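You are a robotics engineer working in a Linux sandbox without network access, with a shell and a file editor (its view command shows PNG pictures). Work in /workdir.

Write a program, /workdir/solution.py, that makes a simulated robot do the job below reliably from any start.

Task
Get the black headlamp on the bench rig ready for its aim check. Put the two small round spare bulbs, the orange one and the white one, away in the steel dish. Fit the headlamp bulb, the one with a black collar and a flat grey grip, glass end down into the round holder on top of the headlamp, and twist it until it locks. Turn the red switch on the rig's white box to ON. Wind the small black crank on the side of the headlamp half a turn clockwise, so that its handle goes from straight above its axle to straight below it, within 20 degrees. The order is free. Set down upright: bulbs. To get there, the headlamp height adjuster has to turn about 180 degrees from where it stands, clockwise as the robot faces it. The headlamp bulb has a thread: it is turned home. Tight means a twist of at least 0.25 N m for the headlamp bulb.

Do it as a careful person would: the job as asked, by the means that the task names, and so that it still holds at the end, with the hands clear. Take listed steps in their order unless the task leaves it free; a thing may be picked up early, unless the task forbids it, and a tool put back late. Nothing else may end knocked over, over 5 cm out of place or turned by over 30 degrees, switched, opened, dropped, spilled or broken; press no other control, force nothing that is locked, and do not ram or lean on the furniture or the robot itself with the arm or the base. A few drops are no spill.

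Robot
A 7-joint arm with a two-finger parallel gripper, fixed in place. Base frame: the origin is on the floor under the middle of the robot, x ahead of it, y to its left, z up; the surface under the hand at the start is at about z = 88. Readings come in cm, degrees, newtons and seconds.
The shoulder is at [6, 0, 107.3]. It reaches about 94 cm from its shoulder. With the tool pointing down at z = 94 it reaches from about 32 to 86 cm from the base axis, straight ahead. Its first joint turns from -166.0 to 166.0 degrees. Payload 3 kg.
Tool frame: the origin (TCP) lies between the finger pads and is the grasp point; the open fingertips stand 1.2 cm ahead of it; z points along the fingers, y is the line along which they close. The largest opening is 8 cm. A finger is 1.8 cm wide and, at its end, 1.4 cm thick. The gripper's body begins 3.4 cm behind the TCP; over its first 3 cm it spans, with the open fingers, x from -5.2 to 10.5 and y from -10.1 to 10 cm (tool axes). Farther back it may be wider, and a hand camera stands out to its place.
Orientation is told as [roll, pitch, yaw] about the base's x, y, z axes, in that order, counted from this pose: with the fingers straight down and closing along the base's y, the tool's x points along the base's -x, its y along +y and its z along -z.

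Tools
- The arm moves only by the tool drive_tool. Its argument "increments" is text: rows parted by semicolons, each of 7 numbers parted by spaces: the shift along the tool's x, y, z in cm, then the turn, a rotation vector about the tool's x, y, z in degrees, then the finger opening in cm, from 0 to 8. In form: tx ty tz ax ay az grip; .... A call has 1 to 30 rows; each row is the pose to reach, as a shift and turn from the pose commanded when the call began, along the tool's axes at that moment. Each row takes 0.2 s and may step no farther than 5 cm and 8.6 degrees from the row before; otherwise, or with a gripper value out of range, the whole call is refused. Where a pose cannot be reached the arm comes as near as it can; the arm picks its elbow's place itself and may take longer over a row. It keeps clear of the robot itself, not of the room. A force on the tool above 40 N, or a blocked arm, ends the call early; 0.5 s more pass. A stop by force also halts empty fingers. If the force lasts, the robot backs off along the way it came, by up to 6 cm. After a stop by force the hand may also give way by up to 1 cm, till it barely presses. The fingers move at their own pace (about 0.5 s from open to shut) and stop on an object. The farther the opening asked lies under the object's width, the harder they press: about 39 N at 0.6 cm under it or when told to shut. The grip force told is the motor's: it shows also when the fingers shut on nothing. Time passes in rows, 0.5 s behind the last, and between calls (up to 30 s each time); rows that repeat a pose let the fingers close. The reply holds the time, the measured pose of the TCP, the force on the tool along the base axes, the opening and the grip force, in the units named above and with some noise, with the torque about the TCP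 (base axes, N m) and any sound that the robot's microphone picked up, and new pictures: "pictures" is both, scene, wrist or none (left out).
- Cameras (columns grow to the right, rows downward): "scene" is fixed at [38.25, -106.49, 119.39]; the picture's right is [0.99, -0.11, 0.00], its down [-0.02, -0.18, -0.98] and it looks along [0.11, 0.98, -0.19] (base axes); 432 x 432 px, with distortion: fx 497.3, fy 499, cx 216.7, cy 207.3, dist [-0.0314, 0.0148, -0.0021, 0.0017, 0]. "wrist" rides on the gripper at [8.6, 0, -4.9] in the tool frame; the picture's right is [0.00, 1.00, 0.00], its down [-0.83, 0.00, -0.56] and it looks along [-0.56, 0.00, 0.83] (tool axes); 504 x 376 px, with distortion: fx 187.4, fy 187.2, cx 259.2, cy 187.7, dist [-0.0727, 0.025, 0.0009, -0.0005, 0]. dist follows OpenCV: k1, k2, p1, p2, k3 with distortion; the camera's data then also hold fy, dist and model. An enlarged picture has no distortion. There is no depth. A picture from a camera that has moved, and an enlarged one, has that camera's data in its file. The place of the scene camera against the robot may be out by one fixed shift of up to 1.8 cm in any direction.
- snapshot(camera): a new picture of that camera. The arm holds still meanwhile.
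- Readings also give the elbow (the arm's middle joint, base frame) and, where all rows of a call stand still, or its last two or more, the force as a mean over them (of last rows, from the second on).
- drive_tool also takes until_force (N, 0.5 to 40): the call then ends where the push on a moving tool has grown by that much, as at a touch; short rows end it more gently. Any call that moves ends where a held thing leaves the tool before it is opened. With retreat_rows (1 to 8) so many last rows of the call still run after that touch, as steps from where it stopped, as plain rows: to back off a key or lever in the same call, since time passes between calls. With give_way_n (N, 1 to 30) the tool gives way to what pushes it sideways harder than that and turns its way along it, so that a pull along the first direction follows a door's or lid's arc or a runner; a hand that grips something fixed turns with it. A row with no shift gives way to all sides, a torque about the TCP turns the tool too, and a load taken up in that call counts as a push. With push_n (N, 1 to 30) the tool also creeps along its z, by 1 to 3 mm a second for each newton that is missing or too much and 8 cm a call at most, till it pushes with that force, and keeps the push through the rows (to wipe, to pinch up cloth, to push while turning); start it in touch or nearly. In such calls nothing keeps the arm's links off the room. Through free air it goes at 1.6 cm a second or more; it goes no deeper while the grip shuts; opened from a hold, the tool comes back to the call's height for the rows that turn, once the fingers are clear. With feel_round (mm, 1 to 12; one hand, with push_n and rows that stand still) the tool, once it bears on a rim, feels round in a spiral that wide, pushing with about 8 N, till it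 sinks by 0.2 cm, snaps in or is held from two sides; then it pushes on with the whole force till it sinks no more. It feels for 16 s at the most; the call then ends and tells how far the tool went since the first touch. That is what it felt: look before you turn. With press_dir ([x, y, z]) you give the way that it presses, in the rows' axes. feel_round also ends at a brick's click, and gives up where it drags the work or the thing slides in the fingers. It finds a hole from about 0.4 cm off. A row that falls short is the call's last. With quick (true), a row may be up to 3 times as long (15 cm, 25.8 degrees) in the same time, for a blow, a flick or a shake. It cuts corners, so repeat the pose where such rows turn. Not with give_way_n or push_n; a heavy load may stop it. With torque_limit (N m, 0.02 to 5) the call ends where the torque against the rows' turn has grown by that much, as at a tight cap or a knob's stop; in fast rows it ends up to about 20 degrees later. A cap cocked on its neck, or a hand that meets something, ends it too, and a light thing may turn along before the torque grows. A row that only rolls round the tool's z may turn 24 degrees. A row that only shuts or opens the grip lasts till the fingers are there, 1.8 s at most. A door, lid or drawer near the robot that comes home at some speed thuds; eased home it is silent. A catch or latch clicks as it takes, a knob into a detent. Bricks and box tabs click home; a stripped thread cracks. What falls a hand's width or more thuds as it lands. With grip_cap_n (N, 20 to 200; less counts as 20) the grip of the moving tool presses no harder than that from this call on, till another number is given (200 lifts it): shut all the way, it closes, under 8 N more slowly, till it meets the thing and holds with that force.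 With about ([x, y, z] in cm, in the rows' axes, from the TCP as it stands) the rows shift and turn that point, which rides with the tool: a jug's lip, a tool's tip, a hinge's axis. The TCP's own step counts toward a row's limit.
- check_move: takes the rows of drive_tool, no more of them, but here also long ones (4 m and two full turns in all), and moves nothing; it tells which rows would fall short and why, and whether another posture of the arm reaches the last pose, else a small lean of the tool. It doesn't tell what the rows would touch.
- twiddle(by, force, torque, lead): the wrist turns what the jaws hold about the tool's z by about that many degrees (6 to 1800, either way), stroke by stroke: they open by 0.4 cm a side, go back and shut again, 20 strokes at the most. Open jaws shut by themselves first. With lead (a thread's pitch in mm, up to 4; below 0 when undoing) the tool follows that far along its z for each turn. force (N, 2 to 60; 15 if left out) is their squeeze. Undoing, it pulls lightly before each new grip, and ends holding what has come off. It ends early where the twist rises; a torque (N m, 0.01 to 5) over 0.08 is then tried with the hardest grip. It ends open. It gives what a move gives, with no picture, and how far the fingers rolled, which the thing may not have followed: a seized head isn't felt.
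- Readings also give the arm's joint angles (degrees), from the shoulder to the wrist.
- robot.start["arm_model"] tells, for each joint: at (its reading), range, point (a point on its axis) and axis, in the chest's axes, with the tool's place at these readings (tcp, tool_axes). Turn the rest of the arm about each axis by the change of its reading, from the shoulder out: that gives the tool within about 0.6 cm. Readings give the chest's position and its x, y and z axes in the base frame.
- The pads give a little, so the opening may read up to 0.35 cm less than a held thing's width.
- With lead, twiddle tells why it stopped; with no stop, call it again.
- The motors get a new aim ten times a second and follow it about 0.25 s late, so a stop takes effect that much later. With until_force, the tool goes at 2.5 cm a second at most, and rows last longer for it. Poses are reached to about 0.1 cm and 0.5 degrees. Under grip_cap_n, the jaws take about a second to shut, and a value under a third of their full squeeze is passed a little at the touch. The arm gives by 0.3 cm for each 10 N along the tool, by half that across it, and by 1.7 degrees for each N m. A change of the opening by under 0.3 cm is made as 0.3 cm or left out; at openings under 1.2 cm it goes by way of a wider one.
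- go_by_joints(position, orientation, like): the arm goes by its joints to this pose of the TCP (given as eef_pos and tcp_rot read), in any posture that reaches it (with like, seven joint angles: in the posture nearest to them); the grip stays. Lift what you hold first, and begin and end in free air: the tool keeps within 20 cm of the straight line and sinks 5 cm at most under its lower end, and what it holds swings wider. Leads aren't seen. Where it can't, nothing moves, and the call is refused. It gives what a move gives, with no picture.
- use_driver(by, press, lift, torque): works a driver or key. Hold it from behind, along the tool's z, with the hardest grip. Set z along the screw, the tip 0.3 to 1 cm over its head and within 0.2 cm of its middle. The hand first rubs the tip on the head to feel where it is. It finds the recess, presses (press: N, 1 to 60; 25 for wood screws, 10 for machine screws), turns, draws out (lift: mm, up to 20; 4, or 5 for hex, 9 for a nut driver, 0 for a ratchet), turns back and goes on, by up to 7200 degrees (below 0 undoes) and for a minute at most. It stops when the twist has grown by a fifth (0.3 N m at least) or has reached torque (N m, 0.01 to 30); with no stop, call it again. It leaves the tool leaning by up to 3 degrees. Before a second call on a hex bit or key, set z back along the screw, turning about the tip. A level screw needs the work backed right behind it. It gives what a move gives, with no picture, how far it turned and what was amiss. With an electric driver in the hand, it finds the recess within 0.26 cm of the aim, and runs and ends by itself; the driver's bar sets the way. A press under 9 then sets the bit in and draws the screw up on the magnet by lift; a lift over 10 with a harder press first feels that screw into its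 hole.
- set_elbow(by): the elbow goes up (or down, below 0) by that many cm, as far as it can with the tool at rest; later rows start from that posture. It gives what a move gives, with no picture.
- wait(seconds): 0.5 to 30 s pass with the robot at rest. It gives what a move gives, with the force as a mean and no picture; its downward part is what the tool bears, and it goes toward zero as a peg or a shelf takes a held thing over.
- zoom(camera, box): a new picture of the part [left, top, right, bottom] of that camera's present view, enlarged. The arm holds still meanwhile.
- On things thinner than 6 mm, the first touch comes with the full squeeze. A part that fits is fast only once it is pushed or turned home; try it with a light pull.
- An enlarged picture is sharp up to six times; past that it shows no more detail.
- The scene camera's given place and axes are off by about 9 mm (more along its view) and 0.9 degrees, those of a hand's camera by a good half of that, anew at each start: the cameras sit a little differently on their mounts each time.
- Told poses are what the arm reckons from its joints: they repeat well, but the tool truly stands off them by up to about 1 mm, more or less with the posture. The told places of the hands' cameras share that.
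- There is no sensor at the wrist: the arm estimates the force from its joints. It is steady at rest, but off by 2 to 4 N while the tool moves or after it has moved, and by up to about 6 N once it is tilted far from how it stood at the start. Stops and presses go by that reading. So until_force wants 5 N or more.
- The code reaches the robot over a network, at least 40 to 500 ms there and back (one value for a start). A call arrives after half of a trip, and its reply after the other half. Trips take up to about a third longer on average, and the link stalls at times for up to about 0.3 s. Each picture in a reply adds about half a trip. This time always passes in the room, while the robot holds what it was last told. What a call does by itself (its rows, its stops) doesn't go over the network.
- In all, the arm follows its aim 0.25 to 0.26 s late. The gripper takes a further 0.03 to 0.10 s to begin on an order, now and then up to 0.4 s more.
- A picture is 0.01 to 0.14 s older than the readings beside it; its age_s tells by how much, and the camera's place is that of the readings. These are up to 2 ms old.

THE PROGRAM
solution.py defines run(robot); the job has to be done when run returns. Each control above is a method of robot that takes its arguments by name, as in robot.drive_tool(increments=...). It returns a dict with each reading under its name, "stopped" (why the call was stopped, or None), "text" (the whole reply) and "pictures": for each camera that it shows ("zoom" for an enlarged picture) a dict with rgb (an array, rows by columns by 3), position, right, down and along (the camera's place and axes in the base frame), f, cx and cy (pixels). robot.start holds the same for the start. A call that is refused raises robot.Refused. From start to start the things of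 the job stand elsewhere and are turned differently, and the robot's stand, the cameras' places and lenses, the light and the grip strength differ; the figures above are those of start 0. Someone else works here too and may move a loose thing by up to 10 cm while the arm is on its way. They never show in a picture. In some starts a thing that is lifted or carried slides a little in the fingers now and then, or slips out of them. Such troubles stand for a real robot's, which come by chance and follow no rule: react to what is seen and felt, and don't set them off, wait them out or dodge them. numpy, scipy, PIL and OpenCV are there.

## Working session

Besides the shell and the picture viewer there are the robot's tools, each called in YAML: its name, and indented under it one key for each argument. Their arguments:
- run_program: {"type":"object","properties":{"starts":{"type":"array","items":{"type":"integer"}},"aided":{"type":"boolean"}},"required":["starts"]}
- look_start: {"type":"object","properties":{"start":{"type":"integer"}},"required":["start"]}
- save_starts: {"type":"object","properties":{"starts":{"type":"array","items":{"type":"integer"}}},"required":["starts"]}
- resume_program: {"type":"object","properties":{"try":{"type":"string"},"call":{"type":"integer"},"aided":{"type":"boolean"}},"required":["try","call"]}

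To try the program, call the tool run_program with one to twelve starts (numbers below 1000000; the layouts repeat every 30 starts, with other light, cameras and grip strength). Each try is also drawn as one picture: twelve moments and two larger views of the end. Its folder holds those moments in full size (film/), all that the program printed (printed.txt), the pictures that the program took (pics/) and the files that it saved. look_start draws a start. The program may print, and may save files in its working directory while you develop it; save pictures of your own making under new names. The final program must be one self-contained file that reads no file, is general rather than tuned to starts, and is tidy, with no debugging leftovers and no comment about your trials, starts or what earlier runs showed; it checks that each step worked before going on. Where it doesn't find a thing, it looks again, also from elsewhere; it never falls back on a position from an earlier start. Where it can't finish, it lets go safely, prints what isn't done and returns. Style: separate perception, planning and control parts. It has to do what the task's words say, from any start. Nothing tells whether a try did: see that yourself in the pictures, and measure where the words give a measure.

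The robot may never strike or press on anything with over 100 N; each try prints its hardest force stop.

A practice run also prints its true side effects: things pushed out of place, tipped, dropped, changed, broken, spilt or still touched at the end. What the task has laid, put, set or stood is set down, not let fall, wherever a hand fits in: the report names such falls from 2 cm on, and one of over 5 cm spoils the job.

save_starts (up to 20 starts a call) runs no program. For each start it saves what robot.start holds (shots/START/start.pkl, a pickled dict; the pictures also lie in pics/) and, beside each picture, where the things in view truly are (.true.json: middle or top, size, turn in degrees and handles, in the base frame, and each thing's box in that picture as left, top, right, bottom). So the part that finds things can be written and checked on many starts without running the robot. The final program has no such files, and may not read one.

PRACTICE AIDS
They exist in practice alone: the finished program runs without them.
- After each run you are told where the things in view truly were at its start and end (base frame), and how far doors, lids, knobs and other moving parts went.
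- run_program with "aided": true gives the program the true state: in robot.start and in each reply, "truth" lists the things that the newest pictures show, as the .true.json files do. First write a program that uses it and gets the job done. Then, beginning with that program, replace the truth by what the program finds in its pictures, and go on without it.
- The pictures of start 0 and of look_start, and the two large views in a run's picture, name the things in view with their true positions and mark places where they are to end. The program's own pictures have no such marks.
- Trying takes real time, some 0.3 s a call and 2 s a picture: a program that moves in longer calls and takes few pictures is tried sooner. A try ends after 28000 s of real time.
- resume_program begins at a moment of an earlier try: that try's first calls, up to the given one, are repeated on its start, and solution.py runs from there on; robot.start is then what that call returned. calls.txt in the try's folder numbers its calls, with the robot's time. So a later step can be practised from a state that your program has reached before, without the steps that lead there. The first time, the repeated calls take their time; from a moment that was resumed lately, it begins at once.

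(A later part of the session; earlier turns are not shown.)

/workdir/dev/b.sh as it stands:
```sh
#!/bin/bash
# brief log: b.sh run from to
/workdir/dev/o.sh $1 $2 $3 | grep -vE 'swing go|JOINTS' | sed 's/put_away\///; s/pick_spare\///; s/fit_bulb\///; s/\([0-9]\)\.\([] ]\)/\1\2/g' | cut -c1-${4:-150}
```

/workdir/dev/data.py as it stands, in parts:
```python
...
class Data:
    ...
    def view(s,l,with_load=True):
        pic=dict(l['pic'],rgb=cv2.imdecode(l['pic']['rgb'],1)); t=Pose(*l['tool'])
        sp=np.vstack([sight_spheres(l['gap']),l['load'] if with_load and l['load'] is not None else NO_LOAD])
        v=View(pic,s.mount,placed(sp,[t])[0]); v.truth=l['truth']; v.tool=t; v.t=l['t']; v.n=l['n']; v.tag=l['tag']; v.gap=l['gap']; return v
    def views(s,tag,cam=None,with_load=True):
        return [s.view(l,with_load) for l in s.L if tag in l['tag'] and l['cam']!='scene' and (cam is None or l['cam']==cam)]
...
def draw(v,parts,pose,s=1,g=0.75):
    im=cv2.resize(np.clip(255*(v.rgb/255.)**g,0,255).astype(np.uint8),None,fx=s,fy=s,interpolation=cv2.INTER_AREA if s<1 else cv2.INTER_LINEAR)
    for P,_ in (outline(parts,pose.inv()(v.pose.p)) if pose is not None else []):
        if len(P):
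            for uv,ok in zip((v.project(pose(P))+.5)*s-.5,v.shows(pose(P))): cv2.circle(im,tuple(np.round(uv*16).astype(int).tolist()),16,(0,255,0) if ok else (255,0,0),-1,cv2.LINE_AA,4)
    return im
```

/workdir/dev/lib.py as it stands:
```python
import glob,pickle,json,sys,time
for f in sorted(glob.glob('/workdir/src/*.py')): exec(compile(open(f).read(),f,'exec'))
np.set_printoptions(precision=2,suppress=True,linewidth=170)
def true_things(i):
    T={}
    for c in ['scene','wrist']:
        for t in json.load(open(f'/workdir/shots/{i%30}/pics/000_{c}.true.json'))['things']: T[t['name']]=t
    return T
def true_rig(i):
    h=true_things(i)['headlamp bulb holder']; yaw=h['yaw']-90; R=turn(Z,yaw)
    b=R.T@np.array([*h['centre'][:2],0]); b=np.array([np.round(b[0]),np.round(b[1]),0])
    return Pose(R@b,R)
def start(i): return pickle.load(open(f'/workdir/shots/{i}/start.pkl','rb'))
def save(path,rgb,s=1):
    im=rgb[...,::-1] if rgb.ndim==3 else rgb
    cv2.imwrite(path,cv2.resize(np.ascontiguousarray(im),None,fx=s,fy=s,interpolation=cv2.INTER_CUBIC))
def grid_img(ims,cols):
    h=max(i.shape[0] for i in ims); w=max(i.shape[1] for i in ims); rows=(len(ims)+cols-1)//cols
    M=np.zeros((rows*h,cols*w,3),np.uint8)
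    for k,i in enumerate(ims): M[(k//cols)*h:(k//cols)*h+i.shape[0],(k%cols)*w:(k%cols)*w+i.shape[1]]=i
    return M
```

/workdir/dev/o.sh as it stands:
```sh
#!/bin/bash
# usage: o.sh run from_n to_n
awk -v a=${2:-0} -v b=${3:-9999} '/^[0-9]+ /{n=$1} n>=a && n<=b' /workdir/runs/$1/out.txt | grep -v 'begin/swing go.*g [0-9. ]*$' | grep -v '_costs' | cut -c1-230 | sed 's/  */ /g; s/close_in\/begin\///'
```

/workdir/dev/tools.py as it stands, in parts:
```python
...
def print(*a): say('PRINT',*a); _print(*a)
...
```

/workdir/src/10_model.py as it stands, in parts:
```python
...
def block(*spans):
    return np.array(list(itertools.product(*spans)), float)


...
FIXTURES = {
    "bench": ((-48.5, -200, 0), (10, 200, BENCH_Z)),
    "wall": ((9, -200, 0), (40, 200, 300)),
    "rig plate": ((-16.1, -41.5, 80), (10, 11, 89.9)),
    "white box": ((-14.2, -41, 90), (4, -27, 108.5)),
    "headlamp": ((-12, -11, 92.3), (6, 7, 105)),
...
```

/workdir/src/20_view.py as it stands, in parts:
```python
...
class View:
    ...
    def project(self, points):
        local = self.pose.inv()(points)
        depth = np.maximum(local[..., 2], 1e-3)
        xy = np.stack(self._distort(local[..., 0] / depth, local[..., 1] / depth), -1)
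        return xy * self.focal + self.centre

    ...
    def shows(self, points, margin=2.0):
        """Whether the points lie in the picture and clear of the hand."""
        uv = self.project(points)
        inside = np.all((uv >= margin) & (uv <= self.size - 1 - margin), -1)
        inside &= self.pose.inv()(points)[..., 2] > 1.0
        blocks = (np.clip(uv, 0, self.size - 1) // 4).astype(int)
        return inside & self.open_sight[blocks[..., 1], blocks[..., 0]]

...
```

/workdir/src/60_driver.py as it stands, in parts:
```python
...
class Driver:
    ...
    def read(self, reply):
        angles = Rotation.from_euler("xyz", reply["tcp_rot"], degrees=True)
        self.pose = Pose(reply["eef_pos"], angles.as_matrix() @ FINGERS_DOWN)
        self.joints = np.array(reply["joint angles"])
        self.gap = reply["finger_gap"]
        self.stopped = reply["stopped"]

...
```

```bash
cd /workdir && for r in 023_start22 023_start3; do dev/b.sh $r 44 500 150 | grep -E 'NOTE|DROP|PRINT|plan|stopped' | sed 's/grab\/stand_bulb\///; s/close_in.,//' | cut -c1-125; echo; done
```

```text
DROP [-24.57 -16.11 99.89]
 NOTE headlamp bulb [-23.44 -9.04 89.98] 74 FALLEN err [ 0.04 0.06 -0.02] pitch 0 tilt 90 q ['f0.49']
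 plan [' 'begin'] c8.9 cl0.7
 NOTE fallen bulb [-23.47 -9.03 89.98] 75 FALLEN err [ 0.01 0.07 -0.02] pitch 0 tilt 90 q ['f0.48']
 plan ['lay_aside', 'begin'] c10.4 cl1.7
 NOTE headlamp bulb [-31.38 -5.17 89.9 ] 90 FALLEN err [ 0.12 -0.03 -0 ] pitch -1 tilt 90 q ['f0.47']
 plan [' 'begin'] c1.5 cl0.9
 NOTE fallen bulb [-31.52 -5.16 89.89] 90 FALLEN err [-0.01 -0.02 -0.01] pitch 0 tilt 90 q ['f0.59']
 plan ['lay_aside', 'begin'] c0.6 cl1.1
 NOTE headlamp bulb [-32.93 0.09 88 ] 133 err [0.04 0.1 0 ] -1 tilt 0 q ['h0.61']
 plan [' 'begin'] c2.1 cl1.8
 NOTE headlamp bulb [-32.93 0.09 88 ] 134 err [0.04 0.1 0 ] 0 tilt 0 q ['h0.63']
 plan ['begin'] c5.4 cl0.3
DROP [-25.06 -15.69 97.69]
 NOTE headlamp bulb [-20.02 -15.99 89.98] 17 FALLEN err [ 0.03 -0 -0.02] pitch 1 tilt 90 q ['f0.47']
 plan [' 'begin'] c6.1 cl1.3
 NOTE fallen bulb [-20.08 -15.99 89.98] 18 FALLEN err [-0.03 -0 -0.02] pitch 1 tilt 90 q ['f0.48']
 plan ['lay_aside', 'begin'] c10.4 cl1.7
 NOTE headlamp bulb None None q []
 NOTE headlamp bulb [-31.33 -4.98 89.96] 88 FALLEN err [ 0.07 0.06 -0.04] pitch 2 tilt 90 q ['f0.52']
 NOTE headlamp bulb [-31.3 -5.02 89.93] 87 FALLEN err [ 0.11 0.02 -0.07] pitch -6 tilt 90 q ['f0.43']
 plan [' 'begin'] c1.8 cl0.9
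 NOTE fallen bulb [-31.45 -5.09 89.94] 90 FALLEN err [-0.04 -0.05 -0.06] pitch 0 tilt 90 q ['f0.52']
 plan ['lay_aside', 'begin'] c10.3 cl1.3
 NOTE headlamp bulb [-33.01 -0.02 89.99] -88 FALLEN err [0.02 0.02 0.09] pitch -7 tilt 90 q ['f0.48']
 plan [' 'begin'] c1.7 cl1.0
 NOTE fallen bulb [-32.95 -0.01 89.92] -91 FALLEN err [0.07 0.03 0.02] pitch 0 tilt 90 q ['f0.49', 'f0.49']
 plan [' 'begin'] c1.4 cl0.9
 NOTE fallen bulb [-33.01 -0.02 89.9 ] -92 FALLEN err [0.01 0.02 0 ] pitch 0 tilt 90 q ['f0.51']
 plan ['lay_aside', 'begin'] c0.6 cl1.2
 NOTE headlamp bulb [-32.91 0.06 88 ] 14 err [ 0.02 -0 0 ] -0 tilt 0 q ['h0.63']
 plan [' 'begin'] c3.2 cl1.3
 NOTE headlamp bulb [-32.94 0.04 88 ] 15 err [-0.02 -0.01 0 ] 1 tilt 0 q ['h0.58']
 plan ['begin'] None
 plan ['begin'] c3.3 cl3.0
DROP [-26.09 -2.91 99.53]
 NOTE headlamp bulb None None q []
 NOTE headlamp bulb [-23.77 3.51 89.97] 57 FALLEN err [ 0.07 -0.09 -0.03] pitch -4 tilt 90 q ['f0.53']
 NOTE headlamp bulb [-23.72 3.54 89.96] 59 FALLEN err [ 0.12 -0.05 -0.04] pitch -1 tilt 90 q ['f0.36']
 plan [' 'begin'] None
 plan [' 'begin'] None
PRINT Trying to grab: the hand has no room to draw the fallen bulb out.
 plan [' 'begin'] None
 plan [' 'begin'] None
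PRINT Trying to grab: the hand has no room to draw the fallen bulb out.
 plan [' 'begin'] None
 plan [' 'begin'] None
PRINT Trying to grab: the hand has no room to draw the fallen bulb out.
PRINT ['ok', 'ok', 'ok', 'ok', 'FAIL']

 plan ['begin'] c0.0 cl2.0
DROP [-24.97 -11.56 99.67]
 NOTE headlamp bulb [-26.37 -2.92 89.96] 147 FALLEN err [ 0.03 0.08 -0.04] pitch -0 tilt 90 q ['f0.45']
 plan [' 'begin'] c5.8 cl0.4
 NOTE fallen bulb [-26.53 -3.14 89.93] 150 FALLEN err [ 0.06 -0.19 -0.07] pitch -0 tilt 90 q ['f0.51']
 plan ['lay_aside', 'begin'] c0.4 cl1.2
69 116s free_the_hand/lay_aside/set_down dr [-33.19 4.66 91.69] az55 l40 F [-5 3 3] T [-0.39 -0.41 -0.38] g 3.78 25.9 stopped
 NOTE headlamp bulb [-33.04 5.02 88 ] -36 err [0.01 0.03 0 ] -0 tilt 0 q ['h0.61']
 plan [' 'begin'] c0.8 cl2.0
 NOTE headlamp bulb [-33.02 4.99 88 ] -35 err [0.04 0.02 0 ] 1 tilt 0 q ['h0.62']
 plan ['begin'] c2.2 cl0.8
DROP [-25.39 0.16 101 ]
 NOTE headlamp bulb None None q []
 NOTE headlamp bulb [-28.82 6 90.05] 120 FALLEN err [ 0.11 -0 -0.05] pitch 19 tilt 75 q ['f0.53']
 NOTE headlamp bulb [-28.8 6.08 90.07] 119 FALLEN err [ 0.06 0.06 -0.03] pitch 15 tilt 75 q ['f0.45', 'f0.42']
 plan [' 'begin'] c0.4 cl1.2
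 NOTE fallen bulb [-28.91 5.98 90.06] 119 FALLEN err [ 0.06 -0.09 -0.04] pitch 15 tilt 75 q ['f0.48']
 plan ['lay_aside', 'begin'] c0.2 cl1.3
 NOTE headlamp bulb [-33.02 4.97 88 ] 14 err [-0.02 0.04 0 ] -0 tilt 0 q ['h0.63']
 plan [' 'begin'] c0.8 cl2.0
 NOTE headlamp bulb [-33.02 4.96 88 ] 13 err [-0.02 0.04 0 ] -1 tilt 0 q ['h0.61']
 plan ['begin'] c0.0 cl2.0
DROP [-23.91 -17.79 99.45]
 NOTE headlamp bulb None None q []
 NOTE headlamp bulb [-40.48 -57.31 90.05] -44 FALLEN err [ 7.58 -54.29 -1.95] pitch 26 tilt 93 q ['f0.57']
 NOTE headlamp bulb None None q []
 NOTE headlamp bulb [ -7.76 -13.54 91.86] -42 FALLEN err [ 0.02 -0.16 -0.14] pitch -7 tilt 93 q ['f0.53']
 NOTE headlamp bulb None None q []
 NOTE headlamp bulb [-39.75 42.6 89.96] -159 FALLEN err [-62.21 17.2 -2.04] pitch -22 tilt 93 q ['f0.44']
 NOTE headlamp bulb None None q []
 NOTE headlamp bulb [ -7.59 -13.39 91.88] -39 FALLEN err [ 0.04 0.05 -0.12] pitch -4 tilt 93 q ['f0.51']
 NOTE headlamp bulb None None q []
 NOTE headlamp bulb [-35.99 -23.31 89.97] -96 FALLEN err [-13.15 -26.97 -2.03] pitch 8 tilt 93 q ['f0.38']
 NOTE headlamp bulb [ -6.73 -13.03 91.63] 19 FALLEN err [ 0.4 0.92 -0.37] pitch -11 tilt 93 q ['f0.39', 'f0.35']
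 plan [' 'begin'] None
 plan [' 'begin'] c3.3 cl0.9
 NOTE fallen bulb None None q []
 NOTE fallen bulb None None q []
 NOTE fallen bulb [ -7.64 -13.39 91.86] -40 FALLEN err [ 0 0.03 -0.14] pitch -3 tilt 93 q ['f0.50']
 NOTE fallen bulb None None q []
 NOTE fallen bulb [-38.91 44.79 89.96] -121 FALLEN err [-63.16 19.35 -2.04] pitch 1 tilt 93 q ['f0.40']
 NOTE fallen bulb None None q []
 NOTE fallen bulb [-41.72 41.35 89.96] -177 FALLEN err [-62.73 14.93 -2.04] pitch -13 tilt 93 q ['f0.37']
 NOTE fallen bulb None None q []
 NOTE fallen bulb [ -7.66 -13.47 91.86] -39 FALLEN err [ 0.04 -0.05 -0.14] pitch -4 tilt 93 q ['f0.51']
 NOTE fallen bulb None None q []
 NOTE fallen bulb [-15.95 -59.44 89.97] 163 FALLEN err [ 26.5 -38.54 -2.03] pitch 22 tilt 93 q ['f0.42']
 NOTE fallen bulb None None q []
 NOTE fallen bulb [ -8.44 -14.78 91.86] -134 FALLEN err [ 0.42 -1.53 -0.14] pitch -0 tilt 93 q ['f0.36']
 NOTE fallen bulb None None q []
PRINT Trying to grab: the fallen bulb was not found.
 NOTE headlamp bulb None None q []
 NOTE headlamp bulb [ -7.89 -13.28 91.96] -10 FALLEN err [-0.25 -0.07 -0.04] pitch -30 tilt 93 q ['f0.53']
 NOTE headlamp bulb None None q []
 NOTE headlamp bulb [ -7.65 -13.41 91.86] -39 FALLEN err [ 0.01 0.01 -0.14] pitch -2 tilt 93 q ['f0.50']
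 NOTE headlamp bulb None None q []
 NOTE headlamp bulb [ -3.69 -51.6 89.98] 160 FALLEN err [ 29.7 -24.34 -2.02] pitch 25 tilt 93 q ['f0.38']
 NOTE headlamp bulb None None q []
 NOTE headlamp bulb [-35.67 -4.87 88 ] 173 err [ 10.39 -27.37 -1.2 ] -60 tilt 93 q ['h0.34']
 NOTE headlamp bulb [ -7.24 -13.5 91.85] -39 FALLEN err [ 0.36 0.23 -0.15] pitch -7 tilt 93 q ['f0.45']
 plan [' 'begin'] None
 plan [' 'begin'] c4.8 cl0.4
 NOTE fallen bulb [ -7.72 -13.18 91.9 ] -35 FALLEN err [-0.2 0.12 -0.1 ] pitch -6 tilt 93 q ['f0.43', 'f0.37']
 plan [' 'begin'] c2.1 cl1.0
 NOTE fallen bulb [ -7.49 -13.48 91.86] -38 FALLEN err [ 0.18 0.06 -0.14] pitch -5 tilt 93 q ['f0.41']
397 579s pick_up/rake/reach dr [-16.29 -14.77 98.69] az-73 l24 F [-5 2 5] T [-0.24 -0.4 -0.01] g 7.96 0.1 stopped in row 7: t
PRINT Trying to grab: the hand met something on its way in.
 plan [' 'begin'] None
 plan [' 'begin'] c4.8 cl0.4
 NOTE fallen bulb [ -7.74 -13.21 91.86] -35 FALLEN err [-0.19 0.09 -0.14] pitch -6 tilt 93 q ['f0.38', 'f0.38']
 plan [' 'begin'] None
PRINT Trying to grab: the hand has no room to draw the fallen bulb out.
PRINT ['ok', 'ok', 'ok', 'FAIL']
```

```bash
cd /workdir && cat > /tmp/a.py <<'E'
exec(open('/workdir/dev/data.py').read())
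D=Data('023_start3'); ims=[]
def boxes(v,s=1):
    im=draw(v,[],None,s)
    for n in ('headlamp','white box','rig plate','headlamp stand'):
        lo,hi=map(np.array,FIXTURES[n]); C=block(*zip(np.maximum(lo,[-99,-99,88]),hi))
        for a,b in itertools.combinations(C,2):
            if np.sum(a!=b)==1:
                P=D.rig(np.linspace(a,b,25))
                for uv in (v.project(P)[v.shows(P)]+.5)*s: cv2.circle(im,tuple(uv.astype(int).tolist()),1,(0,255,0),-1)
    return im
L=[l for l in D.L if l['cam']=='wrist' and l['n']>380]; print([(l['n'],l['tag'][-20:]) for l in L])
for l in L[-3:-1]: ims.append(boxes(D.view(l),1.5))
V=D.views('survey/look'); ims+=[boxes(V[k],1.5) for k in (1,2)]
save('/tmp/a.png',grid_img(ims,2))
E
python3 /tmp/a.py; dev/o.sh 023_start3 394 398 | cut -c1-200
```

```text
[(384, 'close_in/glance/look'), (392, 'close_in/glance/look'), (403, 'close_in/glance/look')]
396 577s grab/stand_bulb/pick_up/rake/reach/set_fingers dr [-17.39 -14.74 100.71] az-72 l24 F [-3. 1. 2.] T [-0.3 -0.39 -0.2 ] g 8.0 0.0
397 579s grab/stand_bulb/pick_up/rake/reach dr [-16.29 -14.77 98.69] az-73 l24 F [-5. 2. 5.] T [-0.24 -0.4 -0.01] g 7.96 0.1 stopped in row 7: the force on the tool changed by as much as was asked; th
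398 580s grab/stand_bulb/pick_up/rake/reach/back_out dr [-17.34 -14.39 100.6 ] az-75 l23 F [-2. 2. 2.] T [-0.06 -0.35 -0.21] g 8.0 0.1
PRINT Trying to grab: the hand met something on its way in.
 plan ['close_in', 'begin'] None
 plan ['close_in', 'begin'] c4.8 cl0.4
```

View /tmp/a.png

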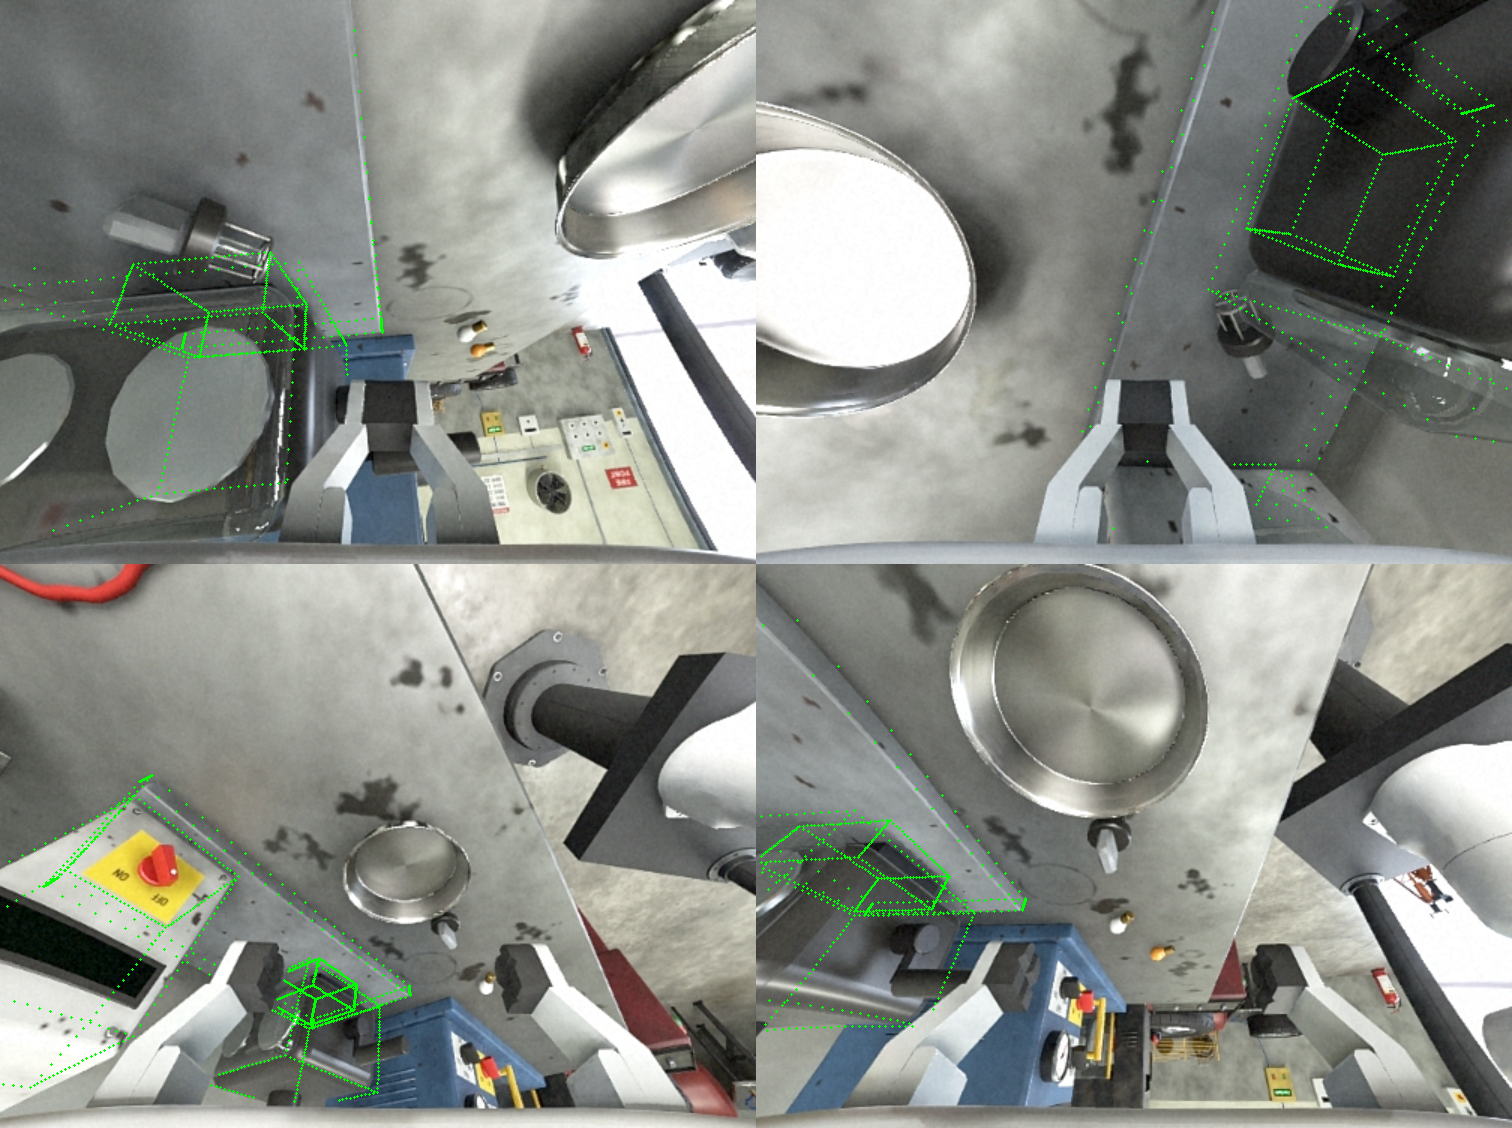

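```bash
cd /workdir; wc src/*.py; cat src/00_head.py src/10_model.py src/20_view.py
```

```text
  117   407  3456 src/00_head.py
  159   835  6525 src/10_model.py
  114   614  5337 src/20_view.py
   59   396  2994 src/22_calib.py
   75   416  3723 src/23_fit.py
   73   487  3898 src/24_rig.py
   89   502  4061 src/26_loose.py
  256  1379 11586 src/40_arm.py
  173   869  7991 src/42_plan.py
  230  1852 13106 src/44_moves.py
   91   403  4220 src/60_driver.py
   32   141  1390 src/62_pilot.py
  126   581  5659 src/64_scout.py
  130   571  6022 src/66_handler.py
  186   780  8244 src/70_job.py
 1910 10233 88212 total
"""Gets the headlamp on the bench rig ready for its aim check.

Lengths are in cm, angles in degrees and forces in N. The rig frame has its origin on the
floor under the bulb holder, x into the bench, y to the left and z up.
"""
import contextlib
import functools
import itertools
from dataclasses import dataclass, field, replace

import cv2
import numpy as np
from scipy.optimize import least_squares
from scipy.sparse.csgraph import dijkstra
from scipy.spatial.transform import Rotation

X, Y, Z = np.eye(3)


class Failed(Exception):
    """A step did not work."""


class Cramped(Failed):
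    """The hand has no room for a step."""


# ======================================================================================
# Geometry
# ======================================================================================

def unit(v):
    v = np.asarray(v, float)
    return v / np.linalg.norm(v, axis=-1, keepdims=True)


def turn(axis, degrees):
    """Rotation matrix about an axis."""
    return Rotation.from_rotvec(np.radians(degrees) * unit(axis)).as_matrix()


def rotvec(matrix):
    """Rotation vector of a rotation matrix, in degrees."""
    return np.degrees(Rotation.from_matrix(matrix).as_rotvec())


def from_rotvec(degrees):
    return Rotation.from_rotvec(np.radians(degrees)).as_matrix()


def wrap(degrees, period=360.0):
    return (degrees + period / 2) % period - period / 2


def heading(v):
    return np.degrees(np.arctan2(v[1], v[0]))


class Pose:
    """A rigid transform: place p and axes R."""

    def __init__(self, p=(0, 0, 0), R=np.eye(3)):
        self.p, self.R = np.array(p, float), np.array(R, float)

    def __call__(self, points):
        return np.asarray(points, float) @ self.R.T + self.p

    def __matmul__(self, other):
        return Pose(self(other.p), self.R @ other.R)

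    def inv(self):
        return Pose(-self.R.T @ self.p, self.R.T)

    def shifted(self, by):
        return Pose(self.p + by, self.R)

    def turned(self, axis, degrees, about=None):
        about = self.p if about is None else np.asarray(about, float)
        R = turn(axis, degrees)
        return Pose(about + R @ (self.p - about), R @ self.R)

    def nudged(self, six):
        """Shifted and turned by a small amount along and about its own axes."""
        return self @ Pose(six[:3], from_rotvec(six[3:6]))

    def toward(self, other, share):
        return Pose(self.p + share * (other.p - self.p),
                    self.R @ from_rotvec(share * rotvec(self.R.T @ other.R)))

    def gap_to(self, other):
        return np.linalg.norm(other.p - self.p), np.linalg.norm(rotvec(self.R.T @ other.R))

    def is_near(self, other, distance, angle):
        return bool(np.all(np.less(self.gap_to(other), (distance, angle))))


def upright(p, yaw=0.0):
    return Pose(p, turn(Z, yaw))


FINGERS_DOWN = np.diag([-1.0, 1.0, -1.0])


def tool_pose(p, azimuth, lean=0.0, roll=0.0):
    """Fingers down, then leant forward to the azimuth; at roll 0 the camera trails."""
    return Pose(p, turn(Z, azimuth) @ turn(Y, -lean) @ FINGERS_DOWN @ turn(Z, roll))


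def subdivide(poses, step, swing):
    """The poses after the first on the straight ways between the given ones."""
    rows = []
    for a, b in zip(poses, poses[1:]):
        distance, angle = a.gap_to(b)
        count = int(np.ceil(max(distance / step, angle / swing, 1)))
        rows += [a.toward(b, (k + 1) / count) for k in range(count)]
    return rows



# ======================================================================================
# What the things look like (rig frame)
# ======================================================================================

BENCH_Z = 88.0
BENCH_X = (-48.0, -17.0)
BENCH_Y = (-48.0, 48.0)

LABEL_X, LABEL_Y, LABEL_Z = -14.1, (-37.88, -30.12), (93.05, 99.95)
SWITCH_AXLE = np.array([-14.1, -34.0, 96.0])
SWITCH_OFF, SWITCH_ON = -45.0, 45.0
SWITCH_FRONT_X, SWITCH_THICKNESS = -16.6, 1.06

CRANK_AXLE = np.array([-12.1, -1.0, 99.0])
CRANK_RADIUS, HANDLE_RADIUS, HANDLE_X = 3.8, 1.06, (-22.1, -14.3)

HOLDER_TOP, HOLDER_BORE, HOLDER_RADIUS = 107.7, 1.7, 2.4
SEAT_Z, MOST_TWIST = 105.3, 98.0

# The headlamp bulb's frame: origin at its foot, z up to the grip, y across the flat grip.
CAGE_RADIUS, COLLAR_RADIUS, COLLAR_Z = 1.31, 1.96, (2.56, 3.72)
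TAB_HALF_WIDTH, TAB_THICKNESS, TAB_TOP = 1.68, 1.2, 6.33

GLOBE_RADIUS, SPARE_DROOP = 1.22, 8.0
DISH_RADIUS, DISH_BORE, DISH_HEIGHT, DISH_FLOOR = 7.4, 6.2, 4.2, 1.4


@dataclass
class Part:
    """A convex piece of a thing, and the tone in which it stands out from its ground."""
    corners: np.ndarray
    tone: str
    weight: float = 1.0
    solid: bool = True


def lathe(profile, frame=Pose(), sides=24):
    """The corners of a body of revolution about z; the profile holds (z, radius) pairs."""
    angles = np.linspace(0, 2 * np.pi, sides, endpoint=False)
    return frame([(r * np.cos(a), r * np.sin(a), z) for z, r in profile for a in angles])


def block(*spans):
    return np.array(list(itertools.product(*spans)), float)


def disc(radius, low, high, chamfer):
    return lathe([(low, radius - chamfer), (low + chamfer, radius),
                  (high - chamfer, radius), (high, radius - chamfer)], sides=32)


def chamfered(corners, chamfer):
    inward = chamfer * np.sign(corners.mean(0) - corners)
    return np.vstack([corners + inward * (1 - axis) for axis in (X, Y, Z)])


LABEL = Part(block([0], np.subtract(LABEL_Y, SWITCH_AXLE[1]), np.subtract(LABEL_Z, SWITCH_AXLE[2])), "warm")
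POINTER = Part(lathe([(LABEL_X - SWITCH_FRONT_X, 0.22)], Pose(1.45 * Z, turn(Y, -90))), "cool")
HOLDER = [Part(lathe([(0, HOLDER_BORE)]), "dark"), Part(lathe([(0, HOLDER_RADIUS)]), "any", 0.5, False)]
HANDLE = Part(lathe([(CRANK_AXLE[0] - x, HANDLE_RADIUS) for x in (HANDLE_X[0], -15.5)],
                    Pose(CRANK_RADIUS * Z, turn(Y, -90))), "any")
CAGE_RING = Part(disc(CAGE_RADIUS, 0.05, 0.29, 0.07), "any", solid=False)
COLLAR = Part(disc(COLLAR_RADIUS, *COLLAR_Z, 0.15), "dark")
TAB = Part(chamfered(block((-TAB_HALF_WIDTH, TAB_HALF_WIDTH), (-TAB_THICKNESS / 2, TAB_THICKNESS / 2),
                           (COLLAR_Z[1], TAB_TOP)), 0.3), "any", 0.5)


@dataclass
class Tube:
    """A cylinder that stands on the origin of a frame; its bore, if any, widens by `flare`."""
    frame: Pose
    radius: float
    length: float
    bore: float = 0.0
    flare: float = 0.0


@dataclass
class Kind:
    """A loose thing.

    It is spotted by its marks, (tone, points), at any of the yaws, and measured by the outline
    of its parts, at any of the rolls and with some play about its axes. The hull stands for it
    on the bench, and the spheres do so in the hand.
    """
    parts: list
    marks: list
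    yaws: range
    hull: Tube
    spheres: np.ndarray = None
    grip_width: float = 0.0
    rest_height: float = 0.0
    warmth: tuple = (-0.5, 0.5)
    rolls: tuple = (0,)
    play: tuple = (0, 0, 12)


def spare_kind(tone, globe_mark, warmth):
    """A lying spare bulb: origin in the middle of its globe, x from its base to the globe."""
    axis = Pose(R=turn(Y, 90 - SPARE_DROOP))
    pear = lathe(((1.2, 0.3), (0.85, 0.9), (0.3, 1.2), (-0.3, 1.2), (-1.85, 0.72)), axis)
    base = lathe(((-1.85, 0.73), (-3.55, 0.73)), axis)
    return Kind(
        [Part(pear, tone), Part(base, "warm")],
        [(globe_mark, block((-0.5, 0.5), (-0.5, 0.5), [0])), ("warm", axis(block([0], [0], (-2.4, -3.1))))],
        range(0, 360, 20), Tube(axis @ Pose(-3.55 * Z), GLOBE_RADIUS, 4.75),
        np.array([(*axis(z * Z), radius) for z, radius in ((0, GLOBE_RADIUS), (-1.5, 0.9), (-3.0, 0.8))]),
        2 * GLOBE_RADIUS, GLOBE_RADIUS, warmth)


# The headlamp bulb's frame in that of the fallen one, whose origin is the middle of its collar.
LAID = Pose(-np.mean(COLLAR_Z) * X, turn(Y, 90))

KINDS = {
    "orange bulb": spare_kind("warm", "amber", (0.55, np.inf)),
    "white bulb": spare_kind("any", "pale", (-0.5, 0.45)),
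    "dish": Kind(
        [Part(lathe([(DISH_HEIGHT, DISH_RADIUS)], sides=48), "any", solid=False),
         Part(lathe([(DISH_FLOOR - 0.1, DISH_BORE)], sides=48), "any", 0.5, solid=False)],
        [("edge", lathe([(DISH_HEIGHT, DISH_RADIUS)]))],
        range(1), Tube(Pose(), DISH_RADIUS, DISH_HEIGHT, DISH_BORE, 0.6), warmth=(-np.inf, np.inf), play=(0, 0, 0)),
    "headlamp bulb": Kind(
        [COLLAR, TAB],
        [("dark", lathe([(3.3, 1.6)], sides=10)), ("light", block((-1, 0, 1), [0], (5.0, 5.8)))],
        range(0, 180, 30), Tube(Pose(), COLLAR_RADIUS, TAB_TOP),
        np.array([(0, 0, 1.3, CAGE_RADIUS), (0, 0, 3.2, COLLAR_RADIUS)]), TAB_THICKNESS),
    "fallen bulb": Kind(
        [replace(part, corners=LAID(part.corners)) for part in (COLLAR, TAB, CAGE_RING)],
        [("dark", block([0], np.linspace(-1.5, 1.5, 5), [1])), ("edge", block((-3, -2, 3), (-1.2, 0, 1.2), [0]))],
        range(0, 360, 20), Tube(LAID, COLLAR_RADIUS, TAB_TOP),
        np.array([(-2, 0, 0, CAGE_RADIUS), (0, 0, 0, COLLAR_RADIUS), (2, 0, 0, TAB_HALF_WIDTH)]),
        2 * COLLAR_RADIUS, COLLAR_RADIUS, rolls=(0, 45, 90, 135), play=(0, 10, 12)),
}
SPARES = ("orange bulb", "white bulb")
BULB_FORMS = ("headlamp bulb", "fallen bulb")


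def forms(name):
    """The kinds as which a thing may turn up."""
    return BULB_FORMS if name in BULB_FORMS else (name,)


# Opposite corners of the boxes that stand fast.
FIXTURES = {
    "bench": ((-48.5, -200, 0), (10, 200, BENCH_Z)),
    "wall": ((9, -200, 0), (40, 200, 300)),
    "rig plate": ((-16.1, -41.5, 80), (10, 11, 89.9)),
    "white box": ((-14.2, -41, 90), (4, -27, 108.5)),
    "headlamp": ((-12, -11, 92.3), (6, 7, 105)),
    "headlamp stand": ((-8, -6, 80), (3, 4.5, 93)),
    "blue plate": ((-20, 19, 80), (10, 100, 90.4)),
    "blue box": ((-19, 19, 90), (6, 50, 118)),
    "blue controls": ((-22.3, 21, 93.5), (-18, 50, 110.5)),
    "belt drive": ((-27, 42, 88), (10, 100, 114)),
    "load tester": ((-16, -200, 80), (10, -56.5, 112)),
    "cables": ((-42, -200, 80), (-12, -50.5, 90)),
}

# ======================================================================================
# Perception
# ======================================================================================

class View:
    """A picture with its camera.

    `mount` corrects the told place of the camera; `hand` holds spheres that block its sight.
    """

    def __init__(self, picture, mount=Pose(), hand=()):
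        self.rgb = np.ascontiguousarray(picture["rgb"])
        axes = np.column_stack([picture["right"], picture["down"], picture["along"]])
        self.told = Pose(picture["position"], Rotation.from_matrix(axes).as_matrix())
        self.focal = np.array([picture["f"], picture.get("fy", picture["f"])], float)
        self.centre = np.array([picture["cx"], picture["cy"]], float)
        self.dist = np.array(picture.get("dist", np.zeros(5)), float)
        self.size = np.array(self.rgb.shape[1::-1])
        self.mount = mount
        self.open_sight = self._sight_past(np.reshape(hand, (-1, 4)))

    def _sight_past(self, spheres):
        """For each block of 4 by 4 pixels, whether its ray misses all the spheres."""
        pixels = np.stack(np.meshgrid(*(np.arange(1.5, n + 4, 4) for n in self.size)), -1)
        centres = self.pose.inv()(spheres[:, :3])
        along = np.maximum(unit(self.local_rays(pixels)) @ centres.T, 0)
        return np.all(np.sum(centres ** 2, 1) - along ** 2 > (spheres[:, 3] + 0.25) ** 2, -1)

    @property
    def pose(self):
        return self.told @ self.mount

    def _distort(self, x, y):
        k1, k2, p1, p2, k3 = self.dist
        r2 = np.minimum(x * x + y * y, 4.0)
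        radial = 1 + r2 * (k1 + r2 * (k2 + r2 * k3))
        return (x * radial + 2 * p1 * x * y + p2 * (r2 + 2 * x * x),
                y * radial + p1 * (r2 + 2 * y * y) + 2 * p2 * x * y)

    def project(self, points):
        local = self.pose.inv()(points)
        depth = np.maximum(local[..., 2], 1e-3)
        xy = np.stack(self._distort(local[..., 0] / depth, local[..., 1] / depth), -1)
        return xy * self.focal + self.centre

    def local_rays(self, pixels):
        seen = (np.asarray(pixels, float) - self.centre) / self.focal
        xy = seen.copy()
        for _ in range(12):
            xy += seen - np.stack(self._distort(xy[..., 0], xy[..., 1]), -1)
        return np.concatenate([xy, np.ones_like(xy[..., :1])], -1)

    def on_plane(self, pixels, height):
        """Where the rays through these pixels meet a level plane."""
        return meet_plane(self.pose, self.local_rays(pixels), height)

    def shows(self, points, margin=2.0):
        """Whether the points lie in the picture and clear of the hand."""
        uv = self.project(points)
        inside = np.all((uv >= margin) & (uv <= self.size - 1 - margin), -1)
        inside &= self.pose.inv()(points)[..., 2] > 1.0
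        blocks = (np.clip(uv, 0, self.size - 1) // 4).astype(int)
        return inside & self.open_sight[blocks[..., 1], blocks[..., 0]]

    def sample(self, image, points):
        """The values of an image of this view at the given points in space."""
        uv = self.project(points).astype(np.float32)
        flat = uv.reshape(-1, uv.shape[-2], 2)
        values = cv2.remap(image, flat[..., 0], flat[..., 1], cv2.INTER_LINEAR,
                           borderMode=cv2.BORDER_REPLICATE)
        return values.reshape(uv.shape[:-1] + image.shape[2:])

    def tones(self):
        """The picture in several tones, on a log scale; "any" holds brightness and warmth."""
        red, green, blue = np.moveaxis(np.log(self.rgb.astype(np.float32) + 8.0), -1, 0)
        light, warm = (red + green + blue) / 3, red - blue
        light -= np.median(light)
        return {"light": light, "dark": -light, "warm": warm, "cool": -warm, "red": red - green,
                "amber": np.minimum(3 * (red - green), green - blue), "pale": light - np.abs(warm),
                "edge": 3 * np.abs(light - blur(light, 1.5)), "any": np.dstack([light, warm])}

    def pixels_per_cm(self, point):
        return self.focal[0] / max(self.pose.inv()(point)[2], 1.0)


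def meet_plane(camera, local_rays, height):
    rays = local_rays @ camera.R.T
    return camera.p + rays * ((height - camera.p[2]) / rays[..., 2])[..., None]


def level_grid(frame, x_range, y_range, height, step):
    """Points of a level grid in a frame; rows run along its x and columns along its y."""
    xs, ys = np.meshgrid(np.arange(*x_range, step), np.arange(*y_range, step), indexing="ij")
    return frame(np.stack([xs, ys, np.full_like(xs, height)], -1))


def blur(image, sigma):
    return cv2.GaussianBlur(image, (0, 0), sigma)



def climb(score, guesses, spread, rounds=7, count=240, shrink=0.6):
    """The parameters that score best, sought ever closer round the best guesses so far."""
    random = np.random.default_rng(0)
    tries = np.atleast_2d(guesses).astype(float)
    for k in range(rounds + 1):
        scores = np.concatenate([score(part) for part in np.array_split(tries, len(tries) // 2000 + 1)])
        order = np.argsort(-scores)[:8]
        best, top = tries[order], scores[order[0]]
        noise = random.normal(size=(count, tries.shape[1])) * np.multiply(spread, shrink ** k)
        tries = np.vstack([best, best[np.arange(count) % len(best)] + noise])
    return best[0], top
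```

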